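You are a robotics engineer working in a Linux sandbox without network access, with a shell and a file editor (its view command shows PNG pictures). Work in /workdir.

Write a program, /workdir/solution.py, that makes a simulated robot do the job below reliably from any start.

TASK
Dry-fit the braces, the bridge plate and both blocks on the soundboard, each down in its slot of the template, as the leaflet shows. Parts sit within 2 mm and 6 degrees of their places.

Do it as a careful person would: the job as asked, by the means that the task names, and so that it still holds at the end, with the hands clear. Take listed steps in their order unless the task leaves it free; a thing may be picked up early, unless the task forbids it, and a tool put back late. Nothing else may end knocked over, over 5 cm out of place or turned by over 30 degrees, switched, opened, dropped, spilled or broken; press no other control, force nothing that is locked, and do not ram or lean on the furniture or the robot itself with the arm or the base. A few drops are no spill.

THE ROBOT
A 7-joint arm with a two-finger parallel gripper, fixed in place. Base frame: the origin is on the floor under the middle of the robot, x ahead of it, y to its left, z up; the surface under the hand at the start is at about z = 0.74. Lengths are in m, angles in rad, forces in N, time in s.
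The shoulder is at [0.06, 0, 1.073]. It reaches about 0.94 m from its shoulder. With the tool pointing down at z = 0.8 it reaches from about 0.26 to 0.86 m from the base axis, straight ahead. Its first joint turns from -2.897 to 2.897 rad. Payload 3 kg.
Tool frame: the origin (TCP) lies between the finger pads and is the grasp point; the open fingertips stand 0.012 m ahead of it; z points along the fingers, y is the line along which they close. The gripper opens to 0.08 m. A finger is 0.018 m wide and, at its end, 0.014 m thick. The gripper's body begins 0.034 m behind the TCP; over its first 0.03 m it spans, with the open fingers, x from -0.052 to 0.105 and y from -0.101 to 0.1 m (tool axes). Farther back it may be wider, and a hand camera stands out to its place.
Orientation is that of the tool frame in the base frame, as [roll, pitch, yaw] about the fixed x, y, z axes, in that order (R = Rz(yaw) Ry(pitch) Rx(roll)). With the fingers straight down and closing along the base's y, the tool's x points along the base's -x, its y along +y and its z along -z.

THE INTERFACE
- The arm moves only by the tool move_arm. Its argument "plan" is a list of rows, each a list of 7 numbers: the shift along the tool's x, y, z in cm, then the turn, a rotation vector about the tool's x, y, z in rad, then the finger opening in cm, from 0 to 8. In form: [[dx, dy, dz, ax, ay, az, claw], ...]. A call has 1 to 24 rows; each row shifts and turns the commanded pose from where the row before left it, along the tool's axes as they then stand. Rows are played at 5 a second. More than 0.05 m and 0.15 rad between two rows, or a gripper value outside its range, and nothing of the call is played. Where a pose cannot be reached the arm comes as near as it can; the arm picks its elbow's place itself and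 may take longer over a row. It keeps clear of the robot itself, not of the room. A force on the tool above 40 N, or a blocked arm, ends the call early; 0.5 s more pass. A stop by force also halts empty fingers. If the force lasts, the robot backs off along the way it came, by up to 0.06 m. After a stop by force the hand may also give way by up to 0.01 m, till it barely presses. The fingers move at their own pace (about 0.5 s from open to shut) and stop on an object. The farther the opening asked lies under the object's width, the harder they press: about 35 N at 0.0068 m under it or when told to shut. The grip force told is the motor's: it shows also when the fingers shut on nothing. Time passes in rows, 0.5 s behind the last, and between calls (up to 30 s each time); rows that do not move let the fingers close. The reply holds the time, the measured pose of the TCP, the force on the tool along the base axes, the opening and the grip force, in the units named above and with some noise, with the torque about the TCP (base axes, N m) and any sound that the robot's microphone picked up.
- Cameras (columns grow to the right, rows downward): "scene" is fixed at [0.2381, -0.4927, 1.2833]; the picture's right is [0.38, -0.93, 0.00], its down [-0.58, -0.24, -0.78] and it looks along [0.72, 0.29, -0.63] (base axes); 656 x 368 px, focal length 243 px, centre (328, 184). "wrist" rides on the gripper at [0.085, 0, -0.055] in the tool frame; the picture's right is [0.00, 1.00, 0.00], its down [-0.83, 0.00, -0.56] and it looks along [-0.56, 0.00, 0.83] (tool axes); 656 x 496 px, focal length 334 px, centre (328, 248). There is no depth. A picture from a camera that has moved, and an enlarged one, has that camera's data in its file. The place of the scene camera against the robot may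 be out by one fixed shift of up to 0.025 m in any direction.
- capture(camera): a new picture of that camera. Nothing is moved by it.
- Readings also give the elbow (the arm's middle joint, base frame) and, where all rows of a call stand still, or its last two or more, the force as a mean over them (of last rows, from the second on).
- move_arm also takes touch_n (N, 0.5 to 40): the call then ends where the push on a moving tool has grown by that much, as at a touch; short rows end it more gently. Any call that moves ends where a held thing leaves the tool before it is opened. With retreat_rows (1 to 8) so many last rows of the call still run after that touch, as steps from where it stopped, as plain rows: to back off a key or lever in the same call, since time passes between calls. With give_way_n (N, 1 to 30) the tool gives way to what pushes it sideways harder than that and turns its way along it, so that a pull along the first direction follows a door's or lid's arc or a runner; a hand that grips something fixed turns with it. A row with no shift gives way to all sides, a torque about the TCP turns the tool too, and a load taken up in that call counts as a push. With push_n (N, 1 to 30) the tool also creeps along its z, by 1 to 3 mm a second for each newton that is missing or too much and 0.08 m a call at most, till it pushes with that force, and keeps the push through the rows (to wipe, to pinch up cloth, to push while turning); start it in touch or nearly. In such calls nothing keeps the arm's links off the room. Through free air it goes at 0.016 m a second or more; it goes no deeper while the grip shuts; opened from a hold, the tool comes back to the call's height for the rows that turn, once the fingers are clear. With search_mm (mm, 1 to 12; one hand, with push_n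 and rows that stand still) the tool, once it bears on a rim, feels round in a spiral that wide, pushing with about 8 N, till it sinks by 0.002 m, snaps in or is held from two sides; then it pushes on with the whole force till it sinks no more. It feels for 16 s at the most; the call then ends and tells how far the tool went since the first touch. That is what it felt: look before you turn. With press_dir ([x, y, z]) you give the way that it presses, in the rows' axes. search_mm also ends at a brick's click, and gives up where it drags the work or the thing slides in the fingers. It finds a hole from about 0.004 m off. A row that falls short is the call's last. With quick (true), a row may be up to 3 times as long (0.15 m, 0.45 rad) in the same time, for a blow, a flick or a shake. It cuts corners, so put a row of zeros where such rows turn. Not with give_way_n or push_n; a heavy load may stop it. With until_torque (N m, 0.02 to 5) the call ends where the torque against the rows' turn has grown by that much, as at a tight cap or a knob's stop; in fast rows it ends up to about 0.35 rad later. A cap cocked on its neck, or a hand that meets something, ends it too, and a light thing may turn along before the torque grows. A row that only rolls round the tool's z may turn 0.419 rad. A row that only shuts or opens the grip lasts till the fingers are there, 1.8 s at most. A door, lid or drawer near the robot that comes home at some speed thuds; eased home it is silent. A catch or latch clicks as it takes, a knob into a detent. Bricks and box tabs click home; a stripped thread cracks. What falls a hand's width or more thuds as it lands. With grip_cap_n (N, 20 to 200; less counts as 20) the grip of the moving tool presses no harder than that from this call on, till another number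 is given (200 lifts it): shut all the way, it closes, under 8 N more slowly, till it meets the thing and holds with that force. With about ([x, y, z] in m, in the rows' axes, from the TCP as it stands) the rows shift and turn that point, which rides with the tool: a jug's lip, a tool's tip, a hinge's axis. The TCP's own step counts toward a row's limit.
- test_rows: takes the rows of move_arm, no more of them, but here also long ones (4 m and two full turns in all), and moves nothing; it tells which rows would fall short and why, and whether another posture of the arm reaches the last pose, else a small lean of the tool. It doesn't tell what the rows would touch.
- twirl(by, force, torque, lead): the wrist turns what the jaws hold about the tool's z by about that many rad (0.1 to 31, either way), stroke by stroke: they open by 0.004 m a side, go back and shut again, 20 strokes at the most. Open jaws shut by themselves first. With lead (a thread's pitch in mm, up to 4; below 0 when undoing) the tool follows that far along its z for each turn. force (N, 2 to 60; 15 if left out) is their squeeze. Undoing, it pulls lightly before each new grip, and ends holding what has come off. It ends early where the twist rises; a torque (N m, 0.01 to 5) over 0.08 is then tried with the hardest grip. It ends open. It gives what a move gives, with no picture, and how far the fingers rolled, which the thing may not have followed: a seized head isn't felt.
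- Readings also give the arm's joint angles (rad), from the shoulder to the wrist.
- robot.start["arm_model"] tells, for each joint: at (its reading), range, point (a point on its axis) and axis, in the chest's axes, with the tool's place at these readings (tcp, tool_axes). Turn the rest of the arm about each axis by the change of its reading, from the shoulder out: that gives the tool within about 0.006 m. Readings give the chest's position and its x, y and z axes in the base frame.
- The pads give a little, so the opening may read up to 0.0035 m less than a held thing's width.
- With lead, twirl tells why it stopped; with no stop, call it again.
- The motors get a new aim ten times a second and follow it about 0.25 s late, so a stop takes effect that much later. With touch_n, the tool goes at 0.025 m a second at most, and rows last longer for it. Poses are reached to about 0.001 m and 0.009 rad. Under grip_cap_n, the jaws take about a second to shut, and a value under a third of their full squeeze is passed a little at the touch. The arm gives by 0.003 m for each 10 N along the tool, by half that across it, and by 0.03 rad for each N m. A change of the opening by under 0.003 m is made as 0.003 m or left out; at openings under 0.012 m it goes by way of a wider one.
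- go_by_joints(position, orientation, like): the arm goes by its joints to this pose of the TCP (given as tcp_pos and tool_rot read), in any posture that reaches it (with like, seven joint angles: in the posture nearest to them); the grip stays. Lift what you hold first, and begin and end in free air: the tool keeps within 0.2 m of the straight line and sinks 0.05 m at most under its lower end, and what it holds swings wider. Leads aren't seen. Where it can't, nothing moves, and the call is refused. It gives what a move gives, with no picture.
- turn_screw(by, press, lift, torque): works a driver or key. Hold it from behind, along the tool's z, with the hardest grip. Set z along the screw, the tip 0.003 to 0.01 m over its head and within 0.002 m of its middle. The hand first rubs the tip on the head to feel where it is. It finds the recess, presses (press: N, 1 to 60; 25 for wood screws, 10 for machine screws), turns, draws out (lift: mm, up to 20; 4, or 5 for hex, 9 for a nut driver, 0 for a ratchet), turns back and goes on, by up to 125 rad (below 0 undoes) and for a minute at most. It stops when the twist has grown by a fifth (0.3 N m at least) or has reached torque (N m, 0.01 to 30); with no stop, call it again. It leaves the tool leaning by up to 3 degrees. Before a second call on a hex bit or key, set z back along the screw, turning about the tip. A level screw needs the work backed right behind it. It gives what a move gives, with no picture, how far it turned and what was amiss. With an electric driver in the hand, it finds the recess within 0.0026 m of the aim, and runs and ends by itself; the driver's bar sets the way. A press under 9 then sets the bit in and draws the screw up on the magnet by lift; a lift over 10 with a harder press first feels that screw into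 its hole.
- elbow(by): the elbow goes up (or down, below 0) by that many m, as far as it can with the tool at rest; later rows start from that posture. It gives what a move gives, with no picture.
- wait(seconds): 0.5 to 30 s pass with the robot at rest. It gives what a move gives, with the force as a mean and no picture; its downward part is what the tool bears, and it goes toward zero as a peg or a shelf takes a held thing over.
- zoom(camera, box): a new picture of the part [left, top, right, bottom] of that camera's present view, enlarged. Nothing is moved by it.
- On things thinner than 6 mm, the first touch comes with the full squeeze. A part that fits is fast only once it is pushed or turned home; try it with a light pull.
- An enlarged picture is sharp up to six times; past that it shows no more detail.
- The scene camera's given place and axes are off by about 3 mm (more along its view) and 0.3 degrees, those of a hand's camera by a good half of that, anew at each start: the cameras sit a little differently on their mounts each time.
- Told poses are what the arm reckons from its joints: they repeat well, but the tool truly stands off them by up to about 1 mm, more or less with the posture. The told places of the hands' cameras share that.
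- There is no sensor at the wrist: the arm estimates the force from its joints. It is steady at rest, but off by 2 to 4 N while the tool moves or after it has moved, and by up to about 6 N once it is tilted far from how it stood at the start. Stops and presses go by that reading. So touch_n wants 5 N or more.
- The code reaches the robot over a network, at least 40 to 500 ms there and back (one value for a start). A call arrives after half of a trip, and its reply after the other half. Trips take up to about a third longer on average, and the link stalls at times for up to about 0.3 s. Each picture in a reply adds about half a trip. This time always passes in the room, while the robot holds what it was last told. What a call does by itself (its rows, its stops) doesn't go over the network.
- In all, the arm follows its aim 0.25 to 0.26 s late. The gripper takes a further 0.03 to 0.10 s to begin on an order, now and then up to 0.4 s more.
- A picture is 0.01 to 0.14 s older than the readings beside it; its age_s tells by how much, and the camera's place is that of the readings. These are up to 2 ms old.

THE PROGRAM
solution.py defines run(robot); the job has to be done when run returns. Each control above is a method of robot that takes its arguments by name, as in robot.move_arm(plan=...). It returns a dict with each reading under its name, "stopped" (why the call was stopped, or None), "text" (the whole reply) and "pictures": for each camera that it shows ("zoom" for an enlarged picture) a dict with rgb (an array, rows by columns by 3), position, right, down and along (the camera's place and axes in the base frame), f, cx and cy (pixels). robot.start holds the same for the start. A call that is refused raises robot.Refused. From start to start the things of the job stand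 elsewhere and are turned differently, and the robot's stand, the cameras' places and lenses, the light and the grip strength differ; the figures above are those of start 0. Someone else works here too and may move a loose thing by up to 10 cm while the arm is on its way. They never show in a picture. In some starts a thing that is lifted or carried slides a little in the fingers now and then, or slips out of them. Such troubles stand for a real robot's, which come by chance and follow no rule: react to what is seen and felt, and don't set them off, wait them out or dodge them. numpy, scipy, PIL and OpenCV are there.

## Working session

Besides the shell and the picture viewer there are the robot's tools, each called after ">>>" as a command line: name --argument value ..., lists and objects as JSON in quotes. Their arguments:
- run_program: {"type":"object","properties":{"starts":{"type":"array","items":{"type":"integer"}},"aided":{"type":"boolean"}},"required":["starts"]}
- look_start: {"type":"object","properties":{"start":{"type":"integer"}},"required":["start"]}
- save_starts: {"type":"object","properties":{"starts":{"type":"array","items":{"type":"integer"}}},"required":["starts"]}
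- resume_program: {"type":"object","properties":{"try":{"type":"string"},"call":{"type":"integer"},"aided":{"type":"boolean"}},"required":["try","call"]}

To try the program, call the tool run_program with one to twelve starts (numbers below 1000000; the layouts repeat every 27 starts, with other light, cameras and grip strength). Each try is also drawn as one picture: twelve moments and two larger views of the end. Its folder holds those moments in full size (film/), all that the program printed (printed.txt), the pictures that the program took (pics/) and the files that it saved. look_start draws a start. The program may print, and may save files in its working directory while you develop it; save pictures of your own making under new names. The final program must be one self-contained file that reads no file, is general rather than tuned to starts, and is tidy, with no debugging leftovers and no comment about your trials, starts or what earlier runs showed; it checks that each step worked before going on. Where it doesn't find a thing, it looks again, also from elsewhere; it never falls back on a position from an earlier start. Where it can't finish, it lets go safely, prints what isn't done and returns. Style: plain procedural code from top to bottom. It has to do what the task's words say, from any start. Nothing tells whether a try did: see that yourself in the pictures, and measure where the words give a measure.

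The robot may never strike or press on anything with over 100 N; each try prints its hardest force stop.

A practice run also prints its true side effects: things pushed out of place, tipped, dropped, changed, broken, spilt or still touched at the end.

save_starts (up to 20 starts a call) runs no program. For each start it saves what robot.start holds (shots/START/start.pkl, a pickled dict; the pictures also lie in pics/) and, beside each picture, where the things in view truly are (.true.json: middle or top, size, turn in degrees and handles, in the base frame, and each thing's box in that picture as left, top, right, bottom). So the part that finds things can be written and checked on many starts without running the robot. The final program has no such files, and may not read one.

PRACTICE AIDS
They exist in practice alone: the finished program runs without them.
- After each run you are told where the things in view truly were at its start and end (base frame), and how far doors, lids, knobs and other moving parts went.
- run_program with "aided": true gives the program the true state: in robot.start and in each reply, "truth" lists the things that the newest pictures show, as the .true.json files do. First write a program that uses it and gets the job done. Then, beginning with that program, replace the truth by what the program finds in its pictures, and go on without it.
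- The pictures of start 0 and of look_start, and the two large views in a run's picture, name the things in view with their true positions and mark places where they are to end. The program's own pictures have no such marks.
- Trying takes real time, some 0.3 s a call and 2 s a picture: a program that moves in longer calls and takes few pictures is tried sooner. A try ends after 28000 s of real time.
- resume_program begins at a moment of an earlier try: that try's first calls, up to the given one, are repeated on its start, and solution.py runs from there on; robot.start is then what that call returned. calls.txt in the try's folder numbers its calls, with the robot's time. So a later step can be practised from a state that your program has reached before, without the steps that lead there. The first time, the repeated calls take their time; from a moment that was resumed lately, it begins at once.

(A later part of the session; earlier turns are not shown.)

```bash
cd /workdir; python3 dev/sm.py 700 '047_start*' 2>&1 | cut -c1-800
```

```text
== 047_start10
  0 ('bridge plate', 0, 77, 0) plan bridge[-36.7|0 172.0 0] 1.97 True p5 STOP<6: the held thing left the tool; the commande> TROUBLE 0.00 p6 p7 found bridge plate [71.5 -317.6 -12.9 | 5.0 5.5 -33.8] True STOP<7: the held thing left the tool; the commande> p8 p9 found bridge plate [-52.5 -277.3 -12.9 | 9.6 -9.9 -40.6] True p10 p11 found bridge plate [-52.1 -278.7 -14.9 | 6.5 -7.4 -41.0] True p12 p13 found bridge plate [-49.6 -283.0 -20.9 | 0 0 -40.2] False plan bridge[0|-180.0 0 0] 0.39 True p14 TROUBLE 37.70 p15 p16 found bridge plate [-49.3 -283.1 -20.9 | 0 0 -40.2] False plan bridge[21.0|-180.0 0 0] 0.74 True p17 p18 held [0.4 0.6 0 | 0 0 0.2] 0.85 1.00 [0 1] down [-0.6 0.8 3.7 | 0.4 0.1 0.1] p
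  2 ('upper cross brace', 30.05, 30.05, -135) plan upper[64.0|-180.0 0 0] 1.80 True p24 not confirmed p25 p26 found cross brace [-59.8 324.6 -20.9 | 0 0 2.7] False p27 plan upper[64.0|-180.0 0 0] 1.80 True p28 p29 held [0.2 -1.4 0 | 0 0 0] 0.61 1.00 [0 1] down [-0.6 -0.2 0.3 | -0.2 0.1 -0.2] p30 seated upper  T(uppe [0 1] z0/0 t0) [0.5 0 0 | 0 0 0] 0.53 0.57 1.00 
  10 ('finger brace', -107.83, 61.87, 45) plan finger[15.4|-180.0 0 0] 2.06 True p52 p53 held [-1.4 -0.8 0 | 0 0 -0.1] 0.14 1.00 [0 1] down [1.1 -0.3 2.1 | -0.1 0.2 -0.3] feel [-0.4 -1.5  1. ] p54 seated finger T(fing [4 1] z0/3 t4) [3.7 1.7 0 | 0 0 3.2] 4.96 0.55 1.00 p55 p56 found finger brace [-109.6 59.0 3.0 | 0 0 45.1] True p57 seated finger T(fing [-4 -1] z0/3 t4) [-3.7 -1.7 0 | 0 0 3.3] 4.95 0.55 1.00 p58 p59 found finger brace [-150.4 320.2 -20.9 | 0 0 45.1] False plan finger[0|0 180.0 0] 0.00 True p60 p61 held [0.4 1.0 0 | 0 0 -0.2] 0.39 1.00 [1 0] down [0.7 0.6 -0.5 | 0 -0.2 -0.2] p62 seated finger T(fing [ 0 -1] z0/0 t0) [-0.3 0.3 0 | 0 0 0.2] 0.48 0.55 1.00 
  16 ('neck block', 0, -172, 0) no plan p78 p79 p80 p81 found neck block [205.5 -250.2 -21.0 | 0 0 4.0] False no plan p82 p83 found neck block [205.6 -250.2 -21.0 | 0 0 4.0] False no plan p84 p85 found neck block [205.5 -250.2 -21.0 | 0 0 4.0] False no plan p86 p87 found neck block [205.5 -250.2 -21.0 | 0 0 4.0] False no plan p88 p89 found neck block [205.5 -250.2 -21.0 | 0 0 4.0] False no plan p90 p91 found neck block [205.5 -250.2 -21.0 | 0 0 4.0] False no plan p92 p93 found neck block [205.5 -250.2 -21.0 | 0 0 4.0] False no plan p94 p95 found neck block [205.5 -250.2 -21.0 | 0 0 4.0] False no plan p96 p97 found neck block [205.5 -250.2 -21.0 | 0 0 4.0] False cpu 163 s
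  ok 0.56 0.77 0.75 0.46 0.58 0.43 0.68 0.65 0.80 0.30 0.62 0.46 0.34
== 047_start18
  0 ('bridge plate', 0, 77, 0) plan bridge[-45.3|0 164.0 0] 31.97 False p5 plan bridge[0|-180.0 0 0] 0.21 True p6 p7 held [-0.7 -0.3 0 | 0 0 -0.1] 0.85 1.00 [1 1] down [-1.0 0 3.5 | 0.3 0.2 -0.1] p8 seated bridge T(lowe [-95 209] z-21/-9 t0) [-0.3 0 0 | 0 0 0.2] 0.47 0.34 1.00 
  2 ('upper cross brace', 30.05, 30.05, -135) plan upper[64.0|-180.0 0 0] 1.75 True p13 not confirmed p14 p15 found cross brace [-84.5 272.7 -21.0 | 0 0 177.3] False p16 plan upper[-96.0|0 180.0 0] 13.51 False p17 plan upper[64.0|-180.0 0 0] 1.53 True p18 p19 held [0.2 -0.2 0 | 0 0 -0.2] 0.65 1.00 [0 1] down [-0.5 -0.3 -0.3 | 0.1 0.3 -0.1] p20 seated upper  T(uppe [ 0 -1] z0/0 t0) [0.5 -0.4 0 | 0 0 0] 0.69 0.49 1.00 
  17 ('tail block', 0, 207, 0) plan tail[0|0 180.0 0] 0.08 True p64 p65 held [-0.2 0.3 0 | 0 0 0.3] 0.78 1.00 [1 1] down [0.1 -0.1 0.4 | 0 0.1 -0.2] feel [-1.4 -2.1 -0.4] p66 seated tail b T(shor [24 53] z0/-55 t0) [1.2 0.6 -0.1 | 0 0 0.1] 1.37 0.75 1.00 
  end bad: [('bridge', 'long [ 5 49] z0/10 t0'), ('tail b', 'shor [24 53] z0/-55 t0')] 00 cpu 100 s
  ok 0.69 0.57 0.56 0.64 0.48 0.69 0.52 0.76 0.48 0.63 0.72 0.68 0.48 0.87 0.28
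== 047_start19
  0 ('bridge plate', 0, 77, 0) plan bridge[-40.2|0 172.0 0] 1.97 True p5 p6 held [1.4 0 0 | 0 0 -0.2] 0.81 1.00 [1 1] down [-0.3 0 4.9 | 0.2 0 -0.3] p7 seated bridge T(brid [-1  0] z-1/2 t1) [-1.3 0.8 0 | 0 0 -1.1] 2.54 0.34 1.00 p8 p9 found bridge plate [-0.2 77.6 3.0 | 0 0 -0.1] True p10 seated bridge T(brid [0 0] z0/0 t0) [-0.5 -0.1 0 | 0 0 -0.3] 0.68 0.34 1.00 
  16 ('neck block', 0, -172, 0) plan neck[23.9|0 -156.0 0] 16.10 False p57 plan neck[0|-180.0 0 0] 0.26 True p58 p59 held [1.1 -0.7 0 | 0 0 0.7] 0.66 0.92 [1 1] down [0.3 -0.2 0.1 | 0 0 -0.1] p60 seated neck b T(neck [1 0] z0/0 t0) [-0.3 1.7 -0.1 | 0 0 -0.2] 1.82 0.56 0.95 
  end bad: [('bridge', 'long [ 5 50] z0/10 t0'), ('tail b', 'shor [24 53] z0/-55 t0')] .00 cpu 92 s
  ok 0.69 0.73 0.54 0.66 0.52 0.44 0.55 0.70 0.61 0.75 0.69 0.32 0.63 0.92 0.46 0.24
== 047_start2
  0 ('bridge plate', 0, 77, 0) plan bridge[-43.4|0 156.0 0] 32.81 False p5 plan bridge[0|0 180.0 0] 0.47 True p6 p7 held [0.6 -0.7 0 | 0 0 -0.1] 0.84 1.00 [1 1] down [-0.5 0.3 3.9 | 0 0 -0.1] p8 seated bridge T(lowe [ 19 213] z-21/-9 t0) [0.1 0.1 0 | 0 0 0] 0.14 0.34 1.00 
  7 ('finger brace', 51.27, 5.3, -45) plan finger[0|0 180.0 0] 0.36 True p30 p31 held [1.7 -0.7 0 | 0 0 -0.1] 0.43 1.00 [1 1] down [-1.0 0.1 2.1 | -0.1 -0.1 -0.2] feel [-1.9  0.9 -0.2] p32 seated finger T(fing [-5  1] z0/3 t4) [-3.8 1.0 0 | 0 0 -3.4] 4.65 0.46 1.00 p33 p34 found finger brace [48.1 8.6 3.0 | 0 0 135.0] True p35 seated finger T(fing [-5  1] z0/3 t4) [-3.8 1.0 0 | 0 0 -3.5] 4.66 0.47 1.00 p36 p37 found finger brace [-119.9 320.6 -21.0 | 0 0 135.0] False plan finger[1.7|0 -172.0 0] 1.08 True p38 p39 held [0 0.7 0 | 0 0 -0.1] 0.38 1.00 [1 0] down [0.4 0 2.8 | 0.3 -0.2 -0.1] feel [-0.8 -0.1 -1.3] p40 seated finger T(fing [ 1 -1] z0/0 t0) [-0.5 0.4 0 |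 0 0 -0.2] 0.70 0.55 1.00 
  17 ('tail block', 0, 207, 0) plan tail[25.0|-173.9 0 46.6] 16.80 False p68 plan tail[0|0 180.0 0] 0.52 True p69 p70 held [0.5 0.1 0 | 0 0 -0.2] 0.70 1.00 [1 1] down [0.6 0.4 2.1 | -0.1 -0.1 -0.2] feel [-0.2 -3.  -0.1] p71 seated tail b T(shor [-24 -51] z0/-55 t0) [-0.8 0.1 0 | 0 0 0] 0.81 0.75 1.00 
  end bad: [('bridge', 'long [ 5 51] z0/10 t0'), ('tail b', 'shor [-24 -51] z0/-55 t0')] 00 cpu 113 s
  ok 0.65 0.58 0.70 0.55 0.51 0.47 0.43 0.76 0.44 0.55 0.31 0.55 0.49 0.46 1.12
== 047_start23
  0 ('bridge plate', 0, 77, 0) plan bridge[-36.4|0 156.0 0] 32.62 False p5 plan bridge[0|0 180.0 0] 0.47 True p6 STOP<1: the force on the tool passed its limit at > TROUBLE 36.10 p7 p8 found bridge plate [-271.5 -239.2 -21.0 | 0 0 89.8] False plan bridge[-14.0|0 180.0 0] 0.84 True p9 STOP<1: the force on the tool passed its limit at > TROUBLE 33.10 p10 p11 found bridge plate [-271.8 -239.3 -21.0 | 0 0 89.8] False plan bridge[-28.0|0 180.0 0] 1.21 True p12 p13 held [0.1 -0.4 0 | 0 0 -0.8] 0.80 1.00 [1 0] down [-1.3 0.8 3.2 | -0.2 0.1 -0.1] p14 seated bridge T(lowe [ 61 195] z-21/-9 t0) [-0.5 5.4 0 | 0 0 -0.2] 5.66 0.34 0.95 p15 p16 found bridge plate [-0.9 80.4 3.0 | 0 0 0] True STOP<16: the force
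  9 ('finger brace', -79.55, 33.59, 45) plan finger[-7.8|179.6 0 12.6] 11.21 True p46 p47 held [7.5 -0.5 0 | 0 0 0.5] 0.62 1.00 [0 1] TROUBLE 5.70 p48 p49 found finger brace [-31.1 -278.6 -21.0 | 0 0 134.2] False plan finger[10.9|-179.6 0 12.6] 2.23 True p50 p51 held [-0.1 -0.4 0 | 0 0 0] 0.26 1.00 [0 1] down [-0.3 -0.3 -0.6 | 0 -0.1 -0.1] p52 seated finger T(fing [-1  0] z0/0 t0) [0.2 -0.3 0 | 0 0 0.2] 0.50 0.55 1.00 
  10 ('finger brace', -107.83, 61.87, 45) plan finger[17.1|-179.6 0 12.6] 5.76 True p53 p54 held [-3.1 0 0 | 0 0 0] 0.08 1.00 [0 1] TROUBLE 6.20 p55 p56 found finger brace [-120.9 -280.2 -21.0 | 0 0 0.3] False plan finger[0|0 180.0 0] 0.26 True p57 p58 held [-0.4 0.2 0 | 0 0 0] 0.41 1.00 [1 0] down [-0.7 -0.6 2.2 | 0.7 0.1 0] feel [-0.9  0.7 -0.4] p59 seated finger T(fing [ 1 -1] z0/0 t0) [-0.2 0.4 0 | 0 0 0.2] 0.60 0.55 1.00 
  17 ('tail block', 0, 207, 0) plan tail[-15.5|0 150.0 0] 16.15 False p78 plan tail[0|0 180.0 0] 0.26 True p79 p80 held [-0.2 0.4 0 | 0 0 -0.6] 0.69 0.99 [1 1] down [-0.2 0.1 -0.2 | -0.1 0.1 0] p81 seated tail b T(shor [-23 -53] z0/-55 t0) [-0.1 0.2 0 | 0 0 0.5] 0.49 0.75 1.00 
  end bad: [('bridge', 'long [ 5 50] z0/10 t0'), ('tail b', 'shor [-23 -53] z0/-55 t0')] 00 cpu 120 s
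  ok 0.67 0.68 0.62 0.45 0.48 0.62 0.62 0.57 0.52 0.34 0.61 0.56 0.46 0.64
== 047_start24
  0 ('bridge plate', 0, 77, 0) no plan p5 p6 p7 p8 found bridge plate [108.3 -436.9 -8.0 | 0 0 28.2] False no plan p9 p10 found bridge plate [108.3 -436.9 -8.0 | 0 0 28.2] False no plan p11 p12 found bridge plate [108.3 -436.8 -8.0 | 0 0 28.2] False no plan p13 p14 found bridge plate [108.3 -436.8 -8.0 | 0 0 28.2] False no plan p15 p16 found bridge plate [108.3 -436.8 -8.0 | 0 0 28.2] False no plan p17 p18 found bridge plate [108.3 -436.8 -8.0 | 0 0 28.2] False no plan p19 p20 found bridge plate [108.3 -436.8 -8.0 | 0 0 28.2] False no plan p21 p22 found bridge plate [108.3 -436.8 -8.0 | 0 0 28.2] False no plan p23 p24 found bridge plate [108.3 -436.9 -8.0 | 0 0 28.2] False cpu 302 s
  ok 
== 047_start25
  0 ('bridge plate', 0, 77, 0) plan neck[0|0 180.0 0] 0.00 False p5 plan bridge[-43.7|0 172.0 0] 2.04 True p6 p7 held [1.7 -0.6 0 | 0 0 -0.4] 0.81 1.00 [1 1] down [-0.6 0.1 4.9 | -0.1 -0.1 0] p8 seated bridge T(lowe [-14 195] z-21/-9 t0) [-1.3 0.8 0 | 0 0 -1.0] 2.45 0.34 1.00 p9 p10 found bridge plate [-0.7 77.2 3.0 | 0 0 -0.1] True p11 seated bridge T(lowe [-14 195] z-21/-9 t0) [-0.4 -0.2 0 | 0 0 -0.2] 0.56 0.34 1.00 
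  3 ('long tone bar', 5, 126, 13) plan long[-4.4|0 180.0 0] 0.21 True p19 not confirmed p20 p21 found long tone bar [98.4 426.2 -21.0 | 0 0 175.8] False plan long[-4.4|0 180.0 0] 0.21 True p22 p23 held [0.1 0.3 0 | 0 0 -0.1] 0.62 1.00 [1 0] down [0 -0.1 -0.2 | -0.1 0.1 -0.1] p24 seated long t T(long [0 0] z0/0 t0) [-0.4 -0.2 0 | 0 0 0] 0.45 0.70 1.00 
  17 ('tail block', 0, 207, 0) plan tail[23.9|-176.1 0 37.4] 16.10 False p64 plan tail[0|-180.0 0 0] 0.00 True p65 p66 held [0.2 -0.2 0 | 0 0 -0.1] 0.70 0.97 [1 1] down [0.2 0.2 2.6 | 0.2 -0.1 0] feel [-2.  -1.8  0.5] p67 seated tail b T(shor [24 53] z0/-55 t0) [1.1 -0.4 0 | 0 0 -0.1] 1.15 0.75 1.00 
  end bad: [('bridge', 'long [ 5 49] z0/10 t0'), ('tail b', 'shor [24 53] z0/-55 t0')] 00 cpu 100 s
  ok 0.62 0.70 0.55 0.48 0.53 0.57 0.44 0.42 0.37 0.81 0.75 0.72 0.87 0.47 0.31
== 047_start26
  0 ('bridge plate', 0, 77, 0) plan bridge[-43.4|0 156.0 0] 38.04 False p5 plan bridge[0|0 180.0 0] 0.47 True p6 p7 held [-0.2 -0.1 0 | 0 0 -0.4] 0.86 1.00 [1 1] down [-0.2 0 3.4 | 0.3 0.4 0.3] p8 seated bridge T(lowe [-63 196] z-21/-9 t0) [-0.2 -0.1 0 | 0 0 -0.3] 0.53 0.34 1.00 
  1 ('lower cross brace', -30.05, 30.05, -45) p9 plan lower[96.0|-180.0 0 0] 3.71 True p10 not confirmed p11 p12 found cross brace [-135.9 270.9 -20.9 | 0 0 1.1] False p13 plan lower[-96.0|0 180.0 0] 1.77 True p14 p15 held [-1.2 -0.1 0 | 0 0 0.2] 0.42 1.00 [1 0] down [0.5 -0.4 0.5 | -0.1 -0.1 0] feel [-0.6 -0.1 -0.4] p16 seated lower  T(lowe [-1 -1] z0/0 t0) [-0.4 -0.3 0.1 | 0 0 0] 0.50 0.61 0.98 
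  9 ('finger brace', -79.55, 33.59, 45) plan finger[-1.7|179.6 0 12.6] 6.44 True p38 replanned p39 p40 held [0 -0.3 0 | 0 0 0.1] 0.38 1.00 [1 0] down [0.1 -0.3 1.6 | 0.2 0 0.2] feel [ 0.7  1.4 -0.5] p41 seated finger T(fing [-1  1] z0/0 t0) [0.4 0.2 0 | 0 0 0.3] 0.52 0.55 1.00 
  10 ('finger brace', -107.83, 61.87, 45) plan finger[-14.0|0 172.0 0] 6.50 True p42 p43 held [3.4 0.3 0 | 0 0 0] 0.12 1.00 [1 0] TROUBLE 5.90 p44 p45 found finger brace [29.3 -282.1 -21.0 | 0 0 45.0] False plan finger[-9.3|0 180.0 0] 0.77 True p46 p47 held [-1.0 -0.6 0 | 0 0 0.1] 0.30 1.00 [1 0] down [0.3 0.2 2.1 | 0.3 -0.1 0] feel [ 0.8 -0.3  0.4] p48 seated finger T(fing [0 0] z0/0 t0) [0.2 -0.5 0 | 0 0 0.3] 0.67 0.55 1.00 
  14 ('cedar brace', 57, -153, 0) plan cedar[0|-180.0 0 0] 2.67 True p58 STOP<5: the held thing left the tool; the commande> TROUBLE 0.00 p59 p60 found cedar brace [-93.5 -346.7 -21.0 | 0 0 159.3] False plan cedar[0|0 180.0 0] 2.65 True p61 p62 held [-2.0 0.2 0 | 0 0 0] 0.49 0.82 [1 1] down [-0.3 0.1 0.3 | -0.2 0.1 0.2] feel [ 0.6 -0.2 -0. ] p63 seated cedar  T(ceda [-1  0] z0/0 t0) [0.3 -0.2 0 | 0 0 0.8] 0.61 0.58 1.00 
  17 ('tail block', 0, 207, 0) plan tail[6.0|-173.9 0 46.6] 15.49 False p71 plan tail[0|-180.0 0 0] 0.00 True p72 STOP<6: the held thing left the tool; the commande> TROUBLE 0.00 p73 p74 found tail block on its side [-71.2 -236.5 -9.6 | 18.4 -1.2 -9.1] True p75 p76 found tail block on its side [-70.3 -237.7 -9.8 | 17.9 -1.0 -8.9] True p77 p78 found tail block on its side [-70.4 -237.6 -9.4 | 18.1 -0.9 -8.4] True p79 p80 found tail block on its side [-69.5 -241.4 -12.0 | 12.9 2.4 -7.2] True p81 p82 found tail block on its side [-70.9 -247.0 -12.3 | 0.8 -21.1 173.2] True p83 p84 found tail block on its side [-72.0 -253.7 -20.8 | 0 0 -2.0] False p85 p86 found tail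 block on its side [-55.3 -255.6 -20.
  end bad: [('bridge', 'long [ 5 49] z0/10 t0'), ('tail b', 'shor [-24 -53] z0/-55 t0')] 00 cpu 126 s
  ok 0.87 0.72 0.65 0.57 0.51 0.37 0.74 0.71 0.35 0.79 0.79 0.98
== 047_start4
  0 ('bridge plate', 0, 77, 0) plan tail[0|0 180.0 0] 0.00 False p5 plan bridge[-36.4|0 156.0 0] 32.62 False p6 plan bridge[0|0 180.0 0] 0.47 True p7 STOP<1: the force on the tool passed its limit at > p8 held [-0.3 -0.8 0 | 0 0 0] 0.84 1.00 [1 1] down [-0.6 0.6 3.7 | -0.2 -0.1 0.4] p9 seated bridge T(lowe [ 18 199] z-21/-9 t0) [0 -0.3 0 | 0 0 0.1] 0.45 0.34 1.00 
  2 ('upper cross brace', 30.05, 30.05, -135) plan upper[64.0|-180.0 0 0] 1.80 True p14 not confirmed p15 p16 found cross brace [-56.6 329.2 -21.0 | 0 0 1.7] False p17 plan upper[64.0|-180.0 0 0] 1.80 True p18 p19 held [1.2 -0.6 0 | 0 0 0.2] 0.61 1.00 [0 1] down [0.2 0.3 -0.5 | 0.2 0.1 0] p20 seated upper  T(uppe [0 1] z0/0 t0) [0.5 -0.1 0.1 | 0 0 0.2] 0.72 0.67 1.00 
  15 ('cedar brace', -57, -153, 0) no plan p57 p58 p59 p60 found cedar brace [89.0 -461.4 -21.0 | 0 0 152.0] False plan cedar[11.6|0 -140.0 0] 22.33 False p61 p62 p63 found cedar brace [87.6 -460.8 -21.0 | 0 0 155.4] False no plan p64 p65 found cedar brace [87.7 -460.8 -21.0 | 0 0 155.4] False no plan p66 p67 found cedar brace [87.7 -460.8 -21.0 | 0 0 155.4] False no plan p68 p69 found cedar brace [87.6 -460.8 -21.0 | 0 0 155.3] False no plan p70 p71 found cedar brace [87.7 -460.7 -21.0 | 0 0 155.3] False no plan p72 p73 found cedar brace [87.7 -460.8 -21.0 | 0 0 155.3] False no plan p74 p75 found cedar brace [87.7 -460.8 -21.0 | 0 0 155.3] False no plan p76 p77 found cedar brace [87.7 -460.8 -21.
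  ok 0.67 0.62 0.59 0.55 0.51 0.58 0.52 0.44 0.52 0.48 0.46 0.68 0.49
== 047_start7
  0 ('bridge plate', 0, 77, 0) plan bridge[-46.9|0 156.0 0] 39.68 False p5 plan bridge[0|0 180.0 0] 0.47 True p6 p7 held [-0.3 0.4 0 | 0 0 -0.1] 0.86 0.98 [1 1] down [-0.3 0 4.0 | -0.3 -0.1 0.1] p8 seated bridge T(lowe [ 28 196] z-21/-9 t0) [-0.3 0 0 | 0 0 0.1] 0.39 0.34 1.00 
  2 ('upper cross brace', 30.05, 30.05, -135) plan upper[64.0|-180.0 0 0] 1.80 True p13 not confirmed p14 p15 found cross brace [34.4 292.9 -20.9 | 0 0 1.3] False p16 plan upper[62.3|179.6 0 12.6] 2.73 True p17 p18 held [-1.4 0.5 0 | 0 0 0.2] 0.58 1.00 [0 1] down [0.1 0.2 -0.1 | 0 0.2 0] p19 seated upper  T(uppe [1 0] z0/0 t0) [0.6 -0.1 0.1 | 0 0 0.2] 0.80 0.57 1.00 
  14 ('cedar brace', 57, -153, 0) plan cedar[0|-180.0 0 0] 2.58 True p53 STOP<7: the held thing left the tool; the commande> TROUBLE 0.00 p54 p55 found cedar brace [-104.3 -278.1 -21.0 | 0 0 171.8] False plan cedar[0|-180.0 0 0] 2.55 True p56 p57 held [-0.2 -0.9 0 | 0 0 0] 0.43 1.00 [1 1] down [-0.6 -0.5 -0.5 | -0.2 -0.1 -0.1] p58 seated cedar  T(ceda [1 1] z0/0 t0) [0.4 -0.1 0 | 0 0 -0.4] 0.50 0.58 1.00 
  16 ('neck block', 0, -172, 0) plan neck[1.7|-179.6 0 12.6] 6.08 True p63 p64 held [-0.2 -0.2 0 | 0 0 0] 0.82 0.98 [1 1] down [-0.7 0.2 -0.1 | 0.2 -0.1 0.3] p65 seated neck b T(neck [1 1] z0/0 t0) [1.3 0.9 -0.1 | 0 0 0.4] 1.82 0.54 0.99 
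  17 ('tail block', 0, 207, 0) plan tail[20.7|-179.6 0 12.6] 2.30 True p66 p67 held [-0.9 -0.7 0 | 0 0 0.5] 0.68 1.00 [1 1] down [-1.0 -0.8 0.9 | -0.4 0.4 0.1] feel [ 0.  -2.1 -1.9] p68 seated tail b T(shor [24 54] z0/-55 t0) [-0.1 0 -0.1 | 0 0 0.3] 0.27 0.76 1.00 
  end bad: [('bridge', 'long [ 5 48] z0/10 t0'), ('tail b', 'shor [24 54] z0/-55 t0')] .00 cpu 96 s
  ok 0.47 0.64 0.59 0.58 0.55 0.50 0.53 0.60 0.67 0.51 0.71 0.38 0.55
== 047_start8
  0 ('bridge plate', 0, 77, 0) plan bridge[-48.0|0 150.0 0] 38.41 False p5 plan bridge[0|0 180.0 0] -0.05 True p6 p7 held [0.3 -0.4 0 | 0 0 -0.5] 0.84 0.97 [1 1] down [-1.0 0.9 3.3 | -0.1 0 0.1] p8 seated bridge T(lowe [ 23 200] z-21/-9 t0) [0.1 -0.2 0 | 0 0 0] 0.32 0.34 1.00 
  1 ('lower cross brace', -30.05, 30.05, -45) p9 plan lower[-96.0|0 180.0 0] 1.73 True p10 not confirmed p11 p12 found cross brace [-28.8 304.7 -21.0 | 0 0 169.2] False p13 plan lower[48.0|-180.0 0 0] 0.95 True p14 p15 held [0.7 0.2 0 | 0 0 -0.2] 0.70 1.00 [0 1] down [-0.2 0.5 0.8 | 0 0.2 0] feel [-0.1  0.8 -0.5] p16 seated lower  T(lowe [-1  1] z0/0 t0) [-0.3 0.4 0 | 0 0 0] 0.52 0.44 0.98 
  17 ('tail block', 0, 207, 0) plan tail[9.5|0 180.0 0] 0.81 True p62 p63 held [0.4 0.3 0 | 0 0 0.2] 0.77 1.00 [1 1] down [1.1 0.8 2.8 | 0.4 -0.5 -0.4] feel [-3.5 -1.9  1. ] p64 seated tail b T(shor [24 53] z0/-55 t0) [0.3 0 0 | 0 0 -0.2] 0.32 0.76 1.00 
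  end bad: [('bridge', 'long [ 5 49] z0/10 t0'), ('tail b', 'shor [24 53] z0/-55 t0')] .00 cpu 87 s
  ok 0.54 0.29 0.50 0.33 0.49 0.58 0.75 0.30 0.56 0.51 0.53 0.63 0.46 0.35 1.12
== 047_start9
  2 ('upper cross brace', 30.05, 30.05, -135) plan upper[64.0|-180.0 0 0] 9.16 True p12 not confirmed p13 p14 found cross brace [76.1 268.1 -21.0 | 0 0 0.4] False p15 plan upper[0|0 180.0 0] 19.45 False p16 plan upper[64.0|-180.0 0 0] 1.53 True p17 p18 held [-1.0 1.1 0 | 0 0 -0.6] 0.65 1.00 [0 1] down [0.1 0.3 -0.3 | 0.1 -0.1 -0.2] p19 seated upper  T(uppe [1 0] z0/0 t0) [-0.1 0 0.1 | 0 0 0.2] 0.45 0.67 1.00 
  end bad: [('bridge', 'long [ 4 49] z0/10 t0')] 00 cpu 100 s
  ok 0.42 0.46 0.67 0.59 0.33 0.81 0.75 0.51 0.74 0.54 0.79 0.23 0.68 0.67 0.66 0.99 0.27
```

```bash
cd /workdir; wc -l src/*; cat src/a_const.py src/b_geom.py
```

```text
  105 src/a_const.py
  102 src/b_geom.py
  106 src/c_pic.py
   49 src/d_board.py
  223 src/d_parts.py
  194 src/e_move.py
   65 src/f_cal.py
  143 src/g_plan.py
  217 src/h_hand.py
  228 src/i_job.py
 1432 total
"""Dry-fit the braces, the bridge plate and the blocks of a guitar top in their template.

Everything is found with the wrist camera. Poses are 4x4 matrices in the base frame. The board's
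frame lies on the soundboard at the crossing of the X brace, with y toward the tail. A part's frame
lies in the middle of its underside, with x along it. A "stance" is the hand's x, y, z, heading and
lean; at lean 0 the fingers point down, and the camera rides behind them and looks along the heading.
"""
from dataclasses import dataclass
from itertools import product
from types import SimpleNamespace

import cv2
import numpy as np
from scipy.ndimage import gaussian_filter1d
from scipy.optimize import least_squares
from scipy.spatial.transform import Rotation

MM = 0.001
DEG = np.pi / 180

# The parts: length, width and height in mm. The notches of the cross braces lie toward their +x.
SIZES = {
    "cross brace": (255, 8, 15), "lower cross brace": (255, 8, 15), "upper cross brace": (255, 8, 15),
    "long tone bar": (165, 7, 13), "short tone bar": (120, 7, 13), "finger brace": (48, 7, 12),
    "transverse bar": (180, 11, 15), "cedar brace": (36, 10, 11),
    "bridge plate": (152, 30, 3), "neck block": (58, 30, 68), "tail block": (58, 18, 68),
}
LYING = " on its side"          # such a part's frame has z up, and its underside faces +y
SIZES |= {kind + LYING: (length, height, width) for kind, (length, width, height) in SIZES.items()}
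PLATE_OUTLINE = [(76, 15), (-76, 15), (-76, 12), (-49, -15), (49, -15), (76, 12)]
PALE_WOOD = ("cross brace", "long tone bar", "short tone bar", "finger brace", "transverse bar", "bridge plate")
RED_WOOD = ("cedar brace", "neck block", "tail block")
NOTCH_AT = 42.5 * MM
RISER = 13 * MM                 # the plate waits on a rest of this height
RISER_SPAN = [(-43, 43), (-20, 20), (-13, 0)]

# The template's slots in the leaflet's order: part, x and y in mm, direction in degrees.
SLOTS = [
    ("bridge plate", 0, 77, 0),
    ("lower cross brace", -30.05, 30.05, -45), ("upper cross brace", 30.05, 30.05, -135),
    ("long tone bar", 5, 126, 13), ("short tone bar", -24, 154, 13),
    ("finger brace", 107.83, 61.87, -45), ("finger brace", 79.55, 33.59, -45), ("finger brace", 51.27, 5.3, -45),
    ("finger brace", -51.27, 5.3, 45), ("finger brace", -79.55, 33.59, 45), ("finger brace", -107.83, 61.87, 45),
    ("transverse bar", 0, -122, 0),
    ("cedar brace", 52, -91, 90), ("cedar brace", -52, -91, 90),
    ("cedar brace", 57, -153, 0), ("cedar brace", -57, -153, 0),
    ("neck block", 0, -172, 0), ("tail block", 0, 207, 0),
]
TEMPLATE = 3 * MM               # thickness of the template
BOARD = 21 * MM                 # height of the soundboard's face over the bench
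LINE_OUT = 1.68 * MM            # a dark line runs this far outside each part's place
BOARD_SPAN = [(-157, 157), (-210, 241), (-21, 3)]
BODY = [(25, -187), (63, -175), (83, -165), (98, -150), (104, -135), (106, -115), (103, -95), (96, -75),
        (89, -55), (88, -41), (91, -25), (101, -5), (116, 15), (129, 35), (137, 55), (142, 75), (143.5, 105),
        (139, 135), (131, 155), (117, 175), (94, 195), (72, 205), (45, 213), (0, 218)]
SOUNDHOLE = (0, -72, 35)

# The hand, in the tool frame.
TIP = 12 * MM
CAMERA_AT = np.array([85, 0, -55]) * MM
CAMERA_TILT = 0.597
FINGER_SHAPE = [        # convex pieces, in mm, with y from the pad's face
    [(x, y, z) for x in (-9.6, 9.6) for y, z in ((0.5, 11), (11, 12), (0.5, -4), (15, -7))],
    [(x, y, z) for x, y, z in [(11, 7, -4), (11, 15, -4), (13, 10, -34), (13, 28, -22), (13, 28, -34)]
     for x in (-x, x)],
]
HAND_SPANS = [          # boxes in mm: body, camera, its bracket, connector, flange, wrist
    [(-22, 22), (-102, 102), (-60, -33)], [(-32, 32), (-104, 104), (-105, -52)],
    [(75, 117), (-22, 22), (-100, -51)], [(0, 100), (-22, 22), (-110, -66)],
    [(-55, 0), (-20, 20), (-88, -47)], [(-46, 46), (-46, 46), (-260, -100)],
]
FINGER_SPANS = [(9.5, 0, 14, (-7, 12)), (11.5, 4, 21, (-14, -7)), (12.5, 4, 28, (-34, -14))]
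UPPER_ARM, FOREARM, WRIST_BACK, WRIST_ASIDE, ARM_REACH = 0.3266, 0.3928, 0.207, 0.088, 0.709
LEAST_BEND = 18 * DEG           # with the hand more nearly in line with the forearm, the wrist flips over
HOME, HOME_POSTURE = np.array([0.56, 0, 1.02, 0, 0]), [0, 0.3, 0, 1.8, 0, 1.0, -0.8]
LEANS = np.array([0, -8, 8, -16, 16, -24, 24, 30, -32, -40]) * DEG
TWIST_RANGE = (-110 * DEG, 200 * DEG)

# What the hand keeps out of, in the board's frame, in mm: the wall beyond the tail, the back wall,
# the pedal board with its pedals, and the leaflet, which leans back from behind the board.
FURNITURE = [
    [(-700, 500), (620, 700), (-21, 900)], [(420, 500), (-1200, 700), (-21, 900)],
    [(80, 230), (-1200, -494), (-21, 10)], [(81, 230), (-1200, -502), (-21, 85)],
]
LEAFLET_PLACE = [(160, 400), (-200, 220), (-21, -20)]
PARKING = [(-300, 150), (-480, 540)]
LEAFLET_FOOT, LEAFLET_LEAN, LEAFLET_SPAN = 178 * MM, 28 * DEG, [(0, 60), (-290, 370), (0, 310)]

CELL = 1.5 * MM         # grid of the views from above
RESTING = [5 * MM, 5 * MM, 0.2 * MM, 1e-4, 1e-4, 0.1]       # how far a first guess of a pose may be off
IN_HAND = [3 * MM, MM, 0.02 * MM, 1e-4, 1e-4, 0.01]
FALLEN = [8 * MM, 8 * MM, 3 * MM, 0.03, 0.05, 0.2]
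HOVER = 55 * MM
IN_VIEW = 81 * MM       # the camera sees the end of a held part up to this far behind the fingers
# The fingertips' way over a lying brace that they roll upright, in its frame and in multiples of its thickness.
ROLL_PATH = np.array([(0, 0.43, -0.14), (0, 0.86, -0.5), (0, 1.3, -0.57), (0, 2.6, -0.57)])

ATTEMPTS = 9            # for each slot
TIME_LIMIT = 3600       # s, for the whole job

# Views of the bench: the point looked at in the board's frame and its distance in mm, heading and tilt in degrees.
SURVEY = [(0, -350, 360, -90, 15), (0, 420, 340, 90, 25), (-220, -100, 330, 0, 10), (170, -350, 280, -20, 25),
          (-120, -420, 280, 0, 10), (100, 400, 340, 20, 15), (-200, 300, 340, 0, 10), (150, -420, 260, -90, 30),
          (200, -300, 300, 140, 5), (0, 480, 260, 90, 15)]
BOARD_VIEWS = [(0, 20, 330, 0, 10), (0, 100, 220, 0, 15), (0, -110, 220, 0, 15)]


# ---------------------------------------------------------------- geometry

def frame(position=(0, 0, 0), turn=(0, 0, 0)):
    """The pose with this position and this rotation vector."""
    pose = np.eye(4)
    pose[:3, :3] = cv2.Rodrigues(np.array(turn, float))[0]
    pose[:3, 3] = position
    return pose


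def inverse(pose):
    return np.linalg.inv(pose)


def apply(pose, points):
    return np.asarray(points, float) @ pose[:3, :3].T + pose[:3, 3]


def heading(pose):
    return np.arctan2(pose[1, 0], pose[0, 0])


def wrap(angle):
    return (angle + np.pi) % (2 * np.pi) - np.pi


def tool_pose(stance):
    return frame(stance[:3], (0, 0, stance[3])) @ frame(turn=(0, np.pi - stance[4], 0))


def stance_of(pose):
    """The stance nearest to a tool pose, with the heading on the turn that the last joint can make."""
    middle = np.arctan2(pose[1, 3], pose[0, 3]) + 45 * DEG
    yaw = middle + wrap(np.arctan2(-pose[0, 1], pose[1, 1]) - middle)
    lean = np.arctan2(pose[:2, 2] @ [np.cos(yaw), np.sin(yaw)], -pose[2, 2])
    return np.r_[pose[:3, 3], yaw, lean]


def span_corners(span):
    return np.array([(x, y, z) for x in span[0] for y in span[1] for z in span[2]]) * MM


def family(kind):
    """The name that a part goes by before its notch and the way it lies are known."""
    return kind.removesuffix(LYING).removeprefix("lower ").removeprefix("upper ")


def footprint(kind):
    """The outline of a part's underside, counter-clockwise."""
    length, width, _ = SIZES[kind]
    if kind == "bridge plate":
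        return np.array(PLATE_OUTLINE) * MM
    return np.array([(length, width), (-length, width), (-length, -width), (length, -width)]) * MM / 2


def lying_frame(kind):
    """The frame of a standing part in the frame that it has on its side."""
    _, width, height = SIZES[kind]
    return frame((0, width * MM / 2, height * MM / 2), (np.pi / 2, 0, 0))


def corners(kind):
    """The corners of a part. Braces and blocks have bevelled tops, braces also tapered ends."""
    length, width, height = SIZES[kind]
    if LYING in kind:
        return apply(lying_frame(kind), corners(kind.removesuffix(LYING)))
    if kind == "bridge plate":
        return np.array([(x, y, z) for x, y in footprint(kind) for z in (0, height * MM)])
    end, side = length / 2, width / 2
    if "block" in kind:
        quarter = [(end, side, 0), (end, side, height - 1.2), (end - 1.2, side - 1.2, height)]
    else:
        quarter = [(x, y, z) for x, top in ((end, 4.4), (end - min(45, 0.255 * length), height))
                   for y, z in ((side, 0), (side, top - 1.5), (side - 1.2, top))]
    return np.array([(a * x, b * y, z) for a in (-1, 1) for b in (-1, 1) for x, y, z in quarter]) * MM


def slot_pose(slot):
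    """Where a slot's part belongs, in the board's frame."""
    return frame((slot[1] * MM, slot[2] * MM, 0), (0, 0, slot[3] * DEG))


def template_lines():
    """Points on the template's dark lines, and the lines' directions, in the board's frame."""
    outlines = [apply(slot_pose(s), np.pad(footprint(s[0]), ((0, 0), (0, 1))))[:, :2] for s in SLOTS]
    points, directions = [], []
    for outline in outlines:
        others = [(o / MM).astype(np.float32) for o in outlines if o is not outline]
        for a, b in zip(outline, np.roll(outline, -1, 0)):
            length = np.linalg.norm(b - a)
            along = (b - a) / length
            for s in np.linspace(MM, length - MM, max(3, int(length / (3 * MM)))):
                p = a + s * along + LINE_OUT * np.array([along[1], -along[0]])
                if all(cv2.pointPolygonTest(o, tuple(p / MM), True) < -4 for o in others):
                    points.append((*p, TEMPLATE))
                    directions.append((*along, 0))
    return np.array(points), np.array(directions)


LINE_POINTS, LINE_DIRECTIONS = template_lines()
```

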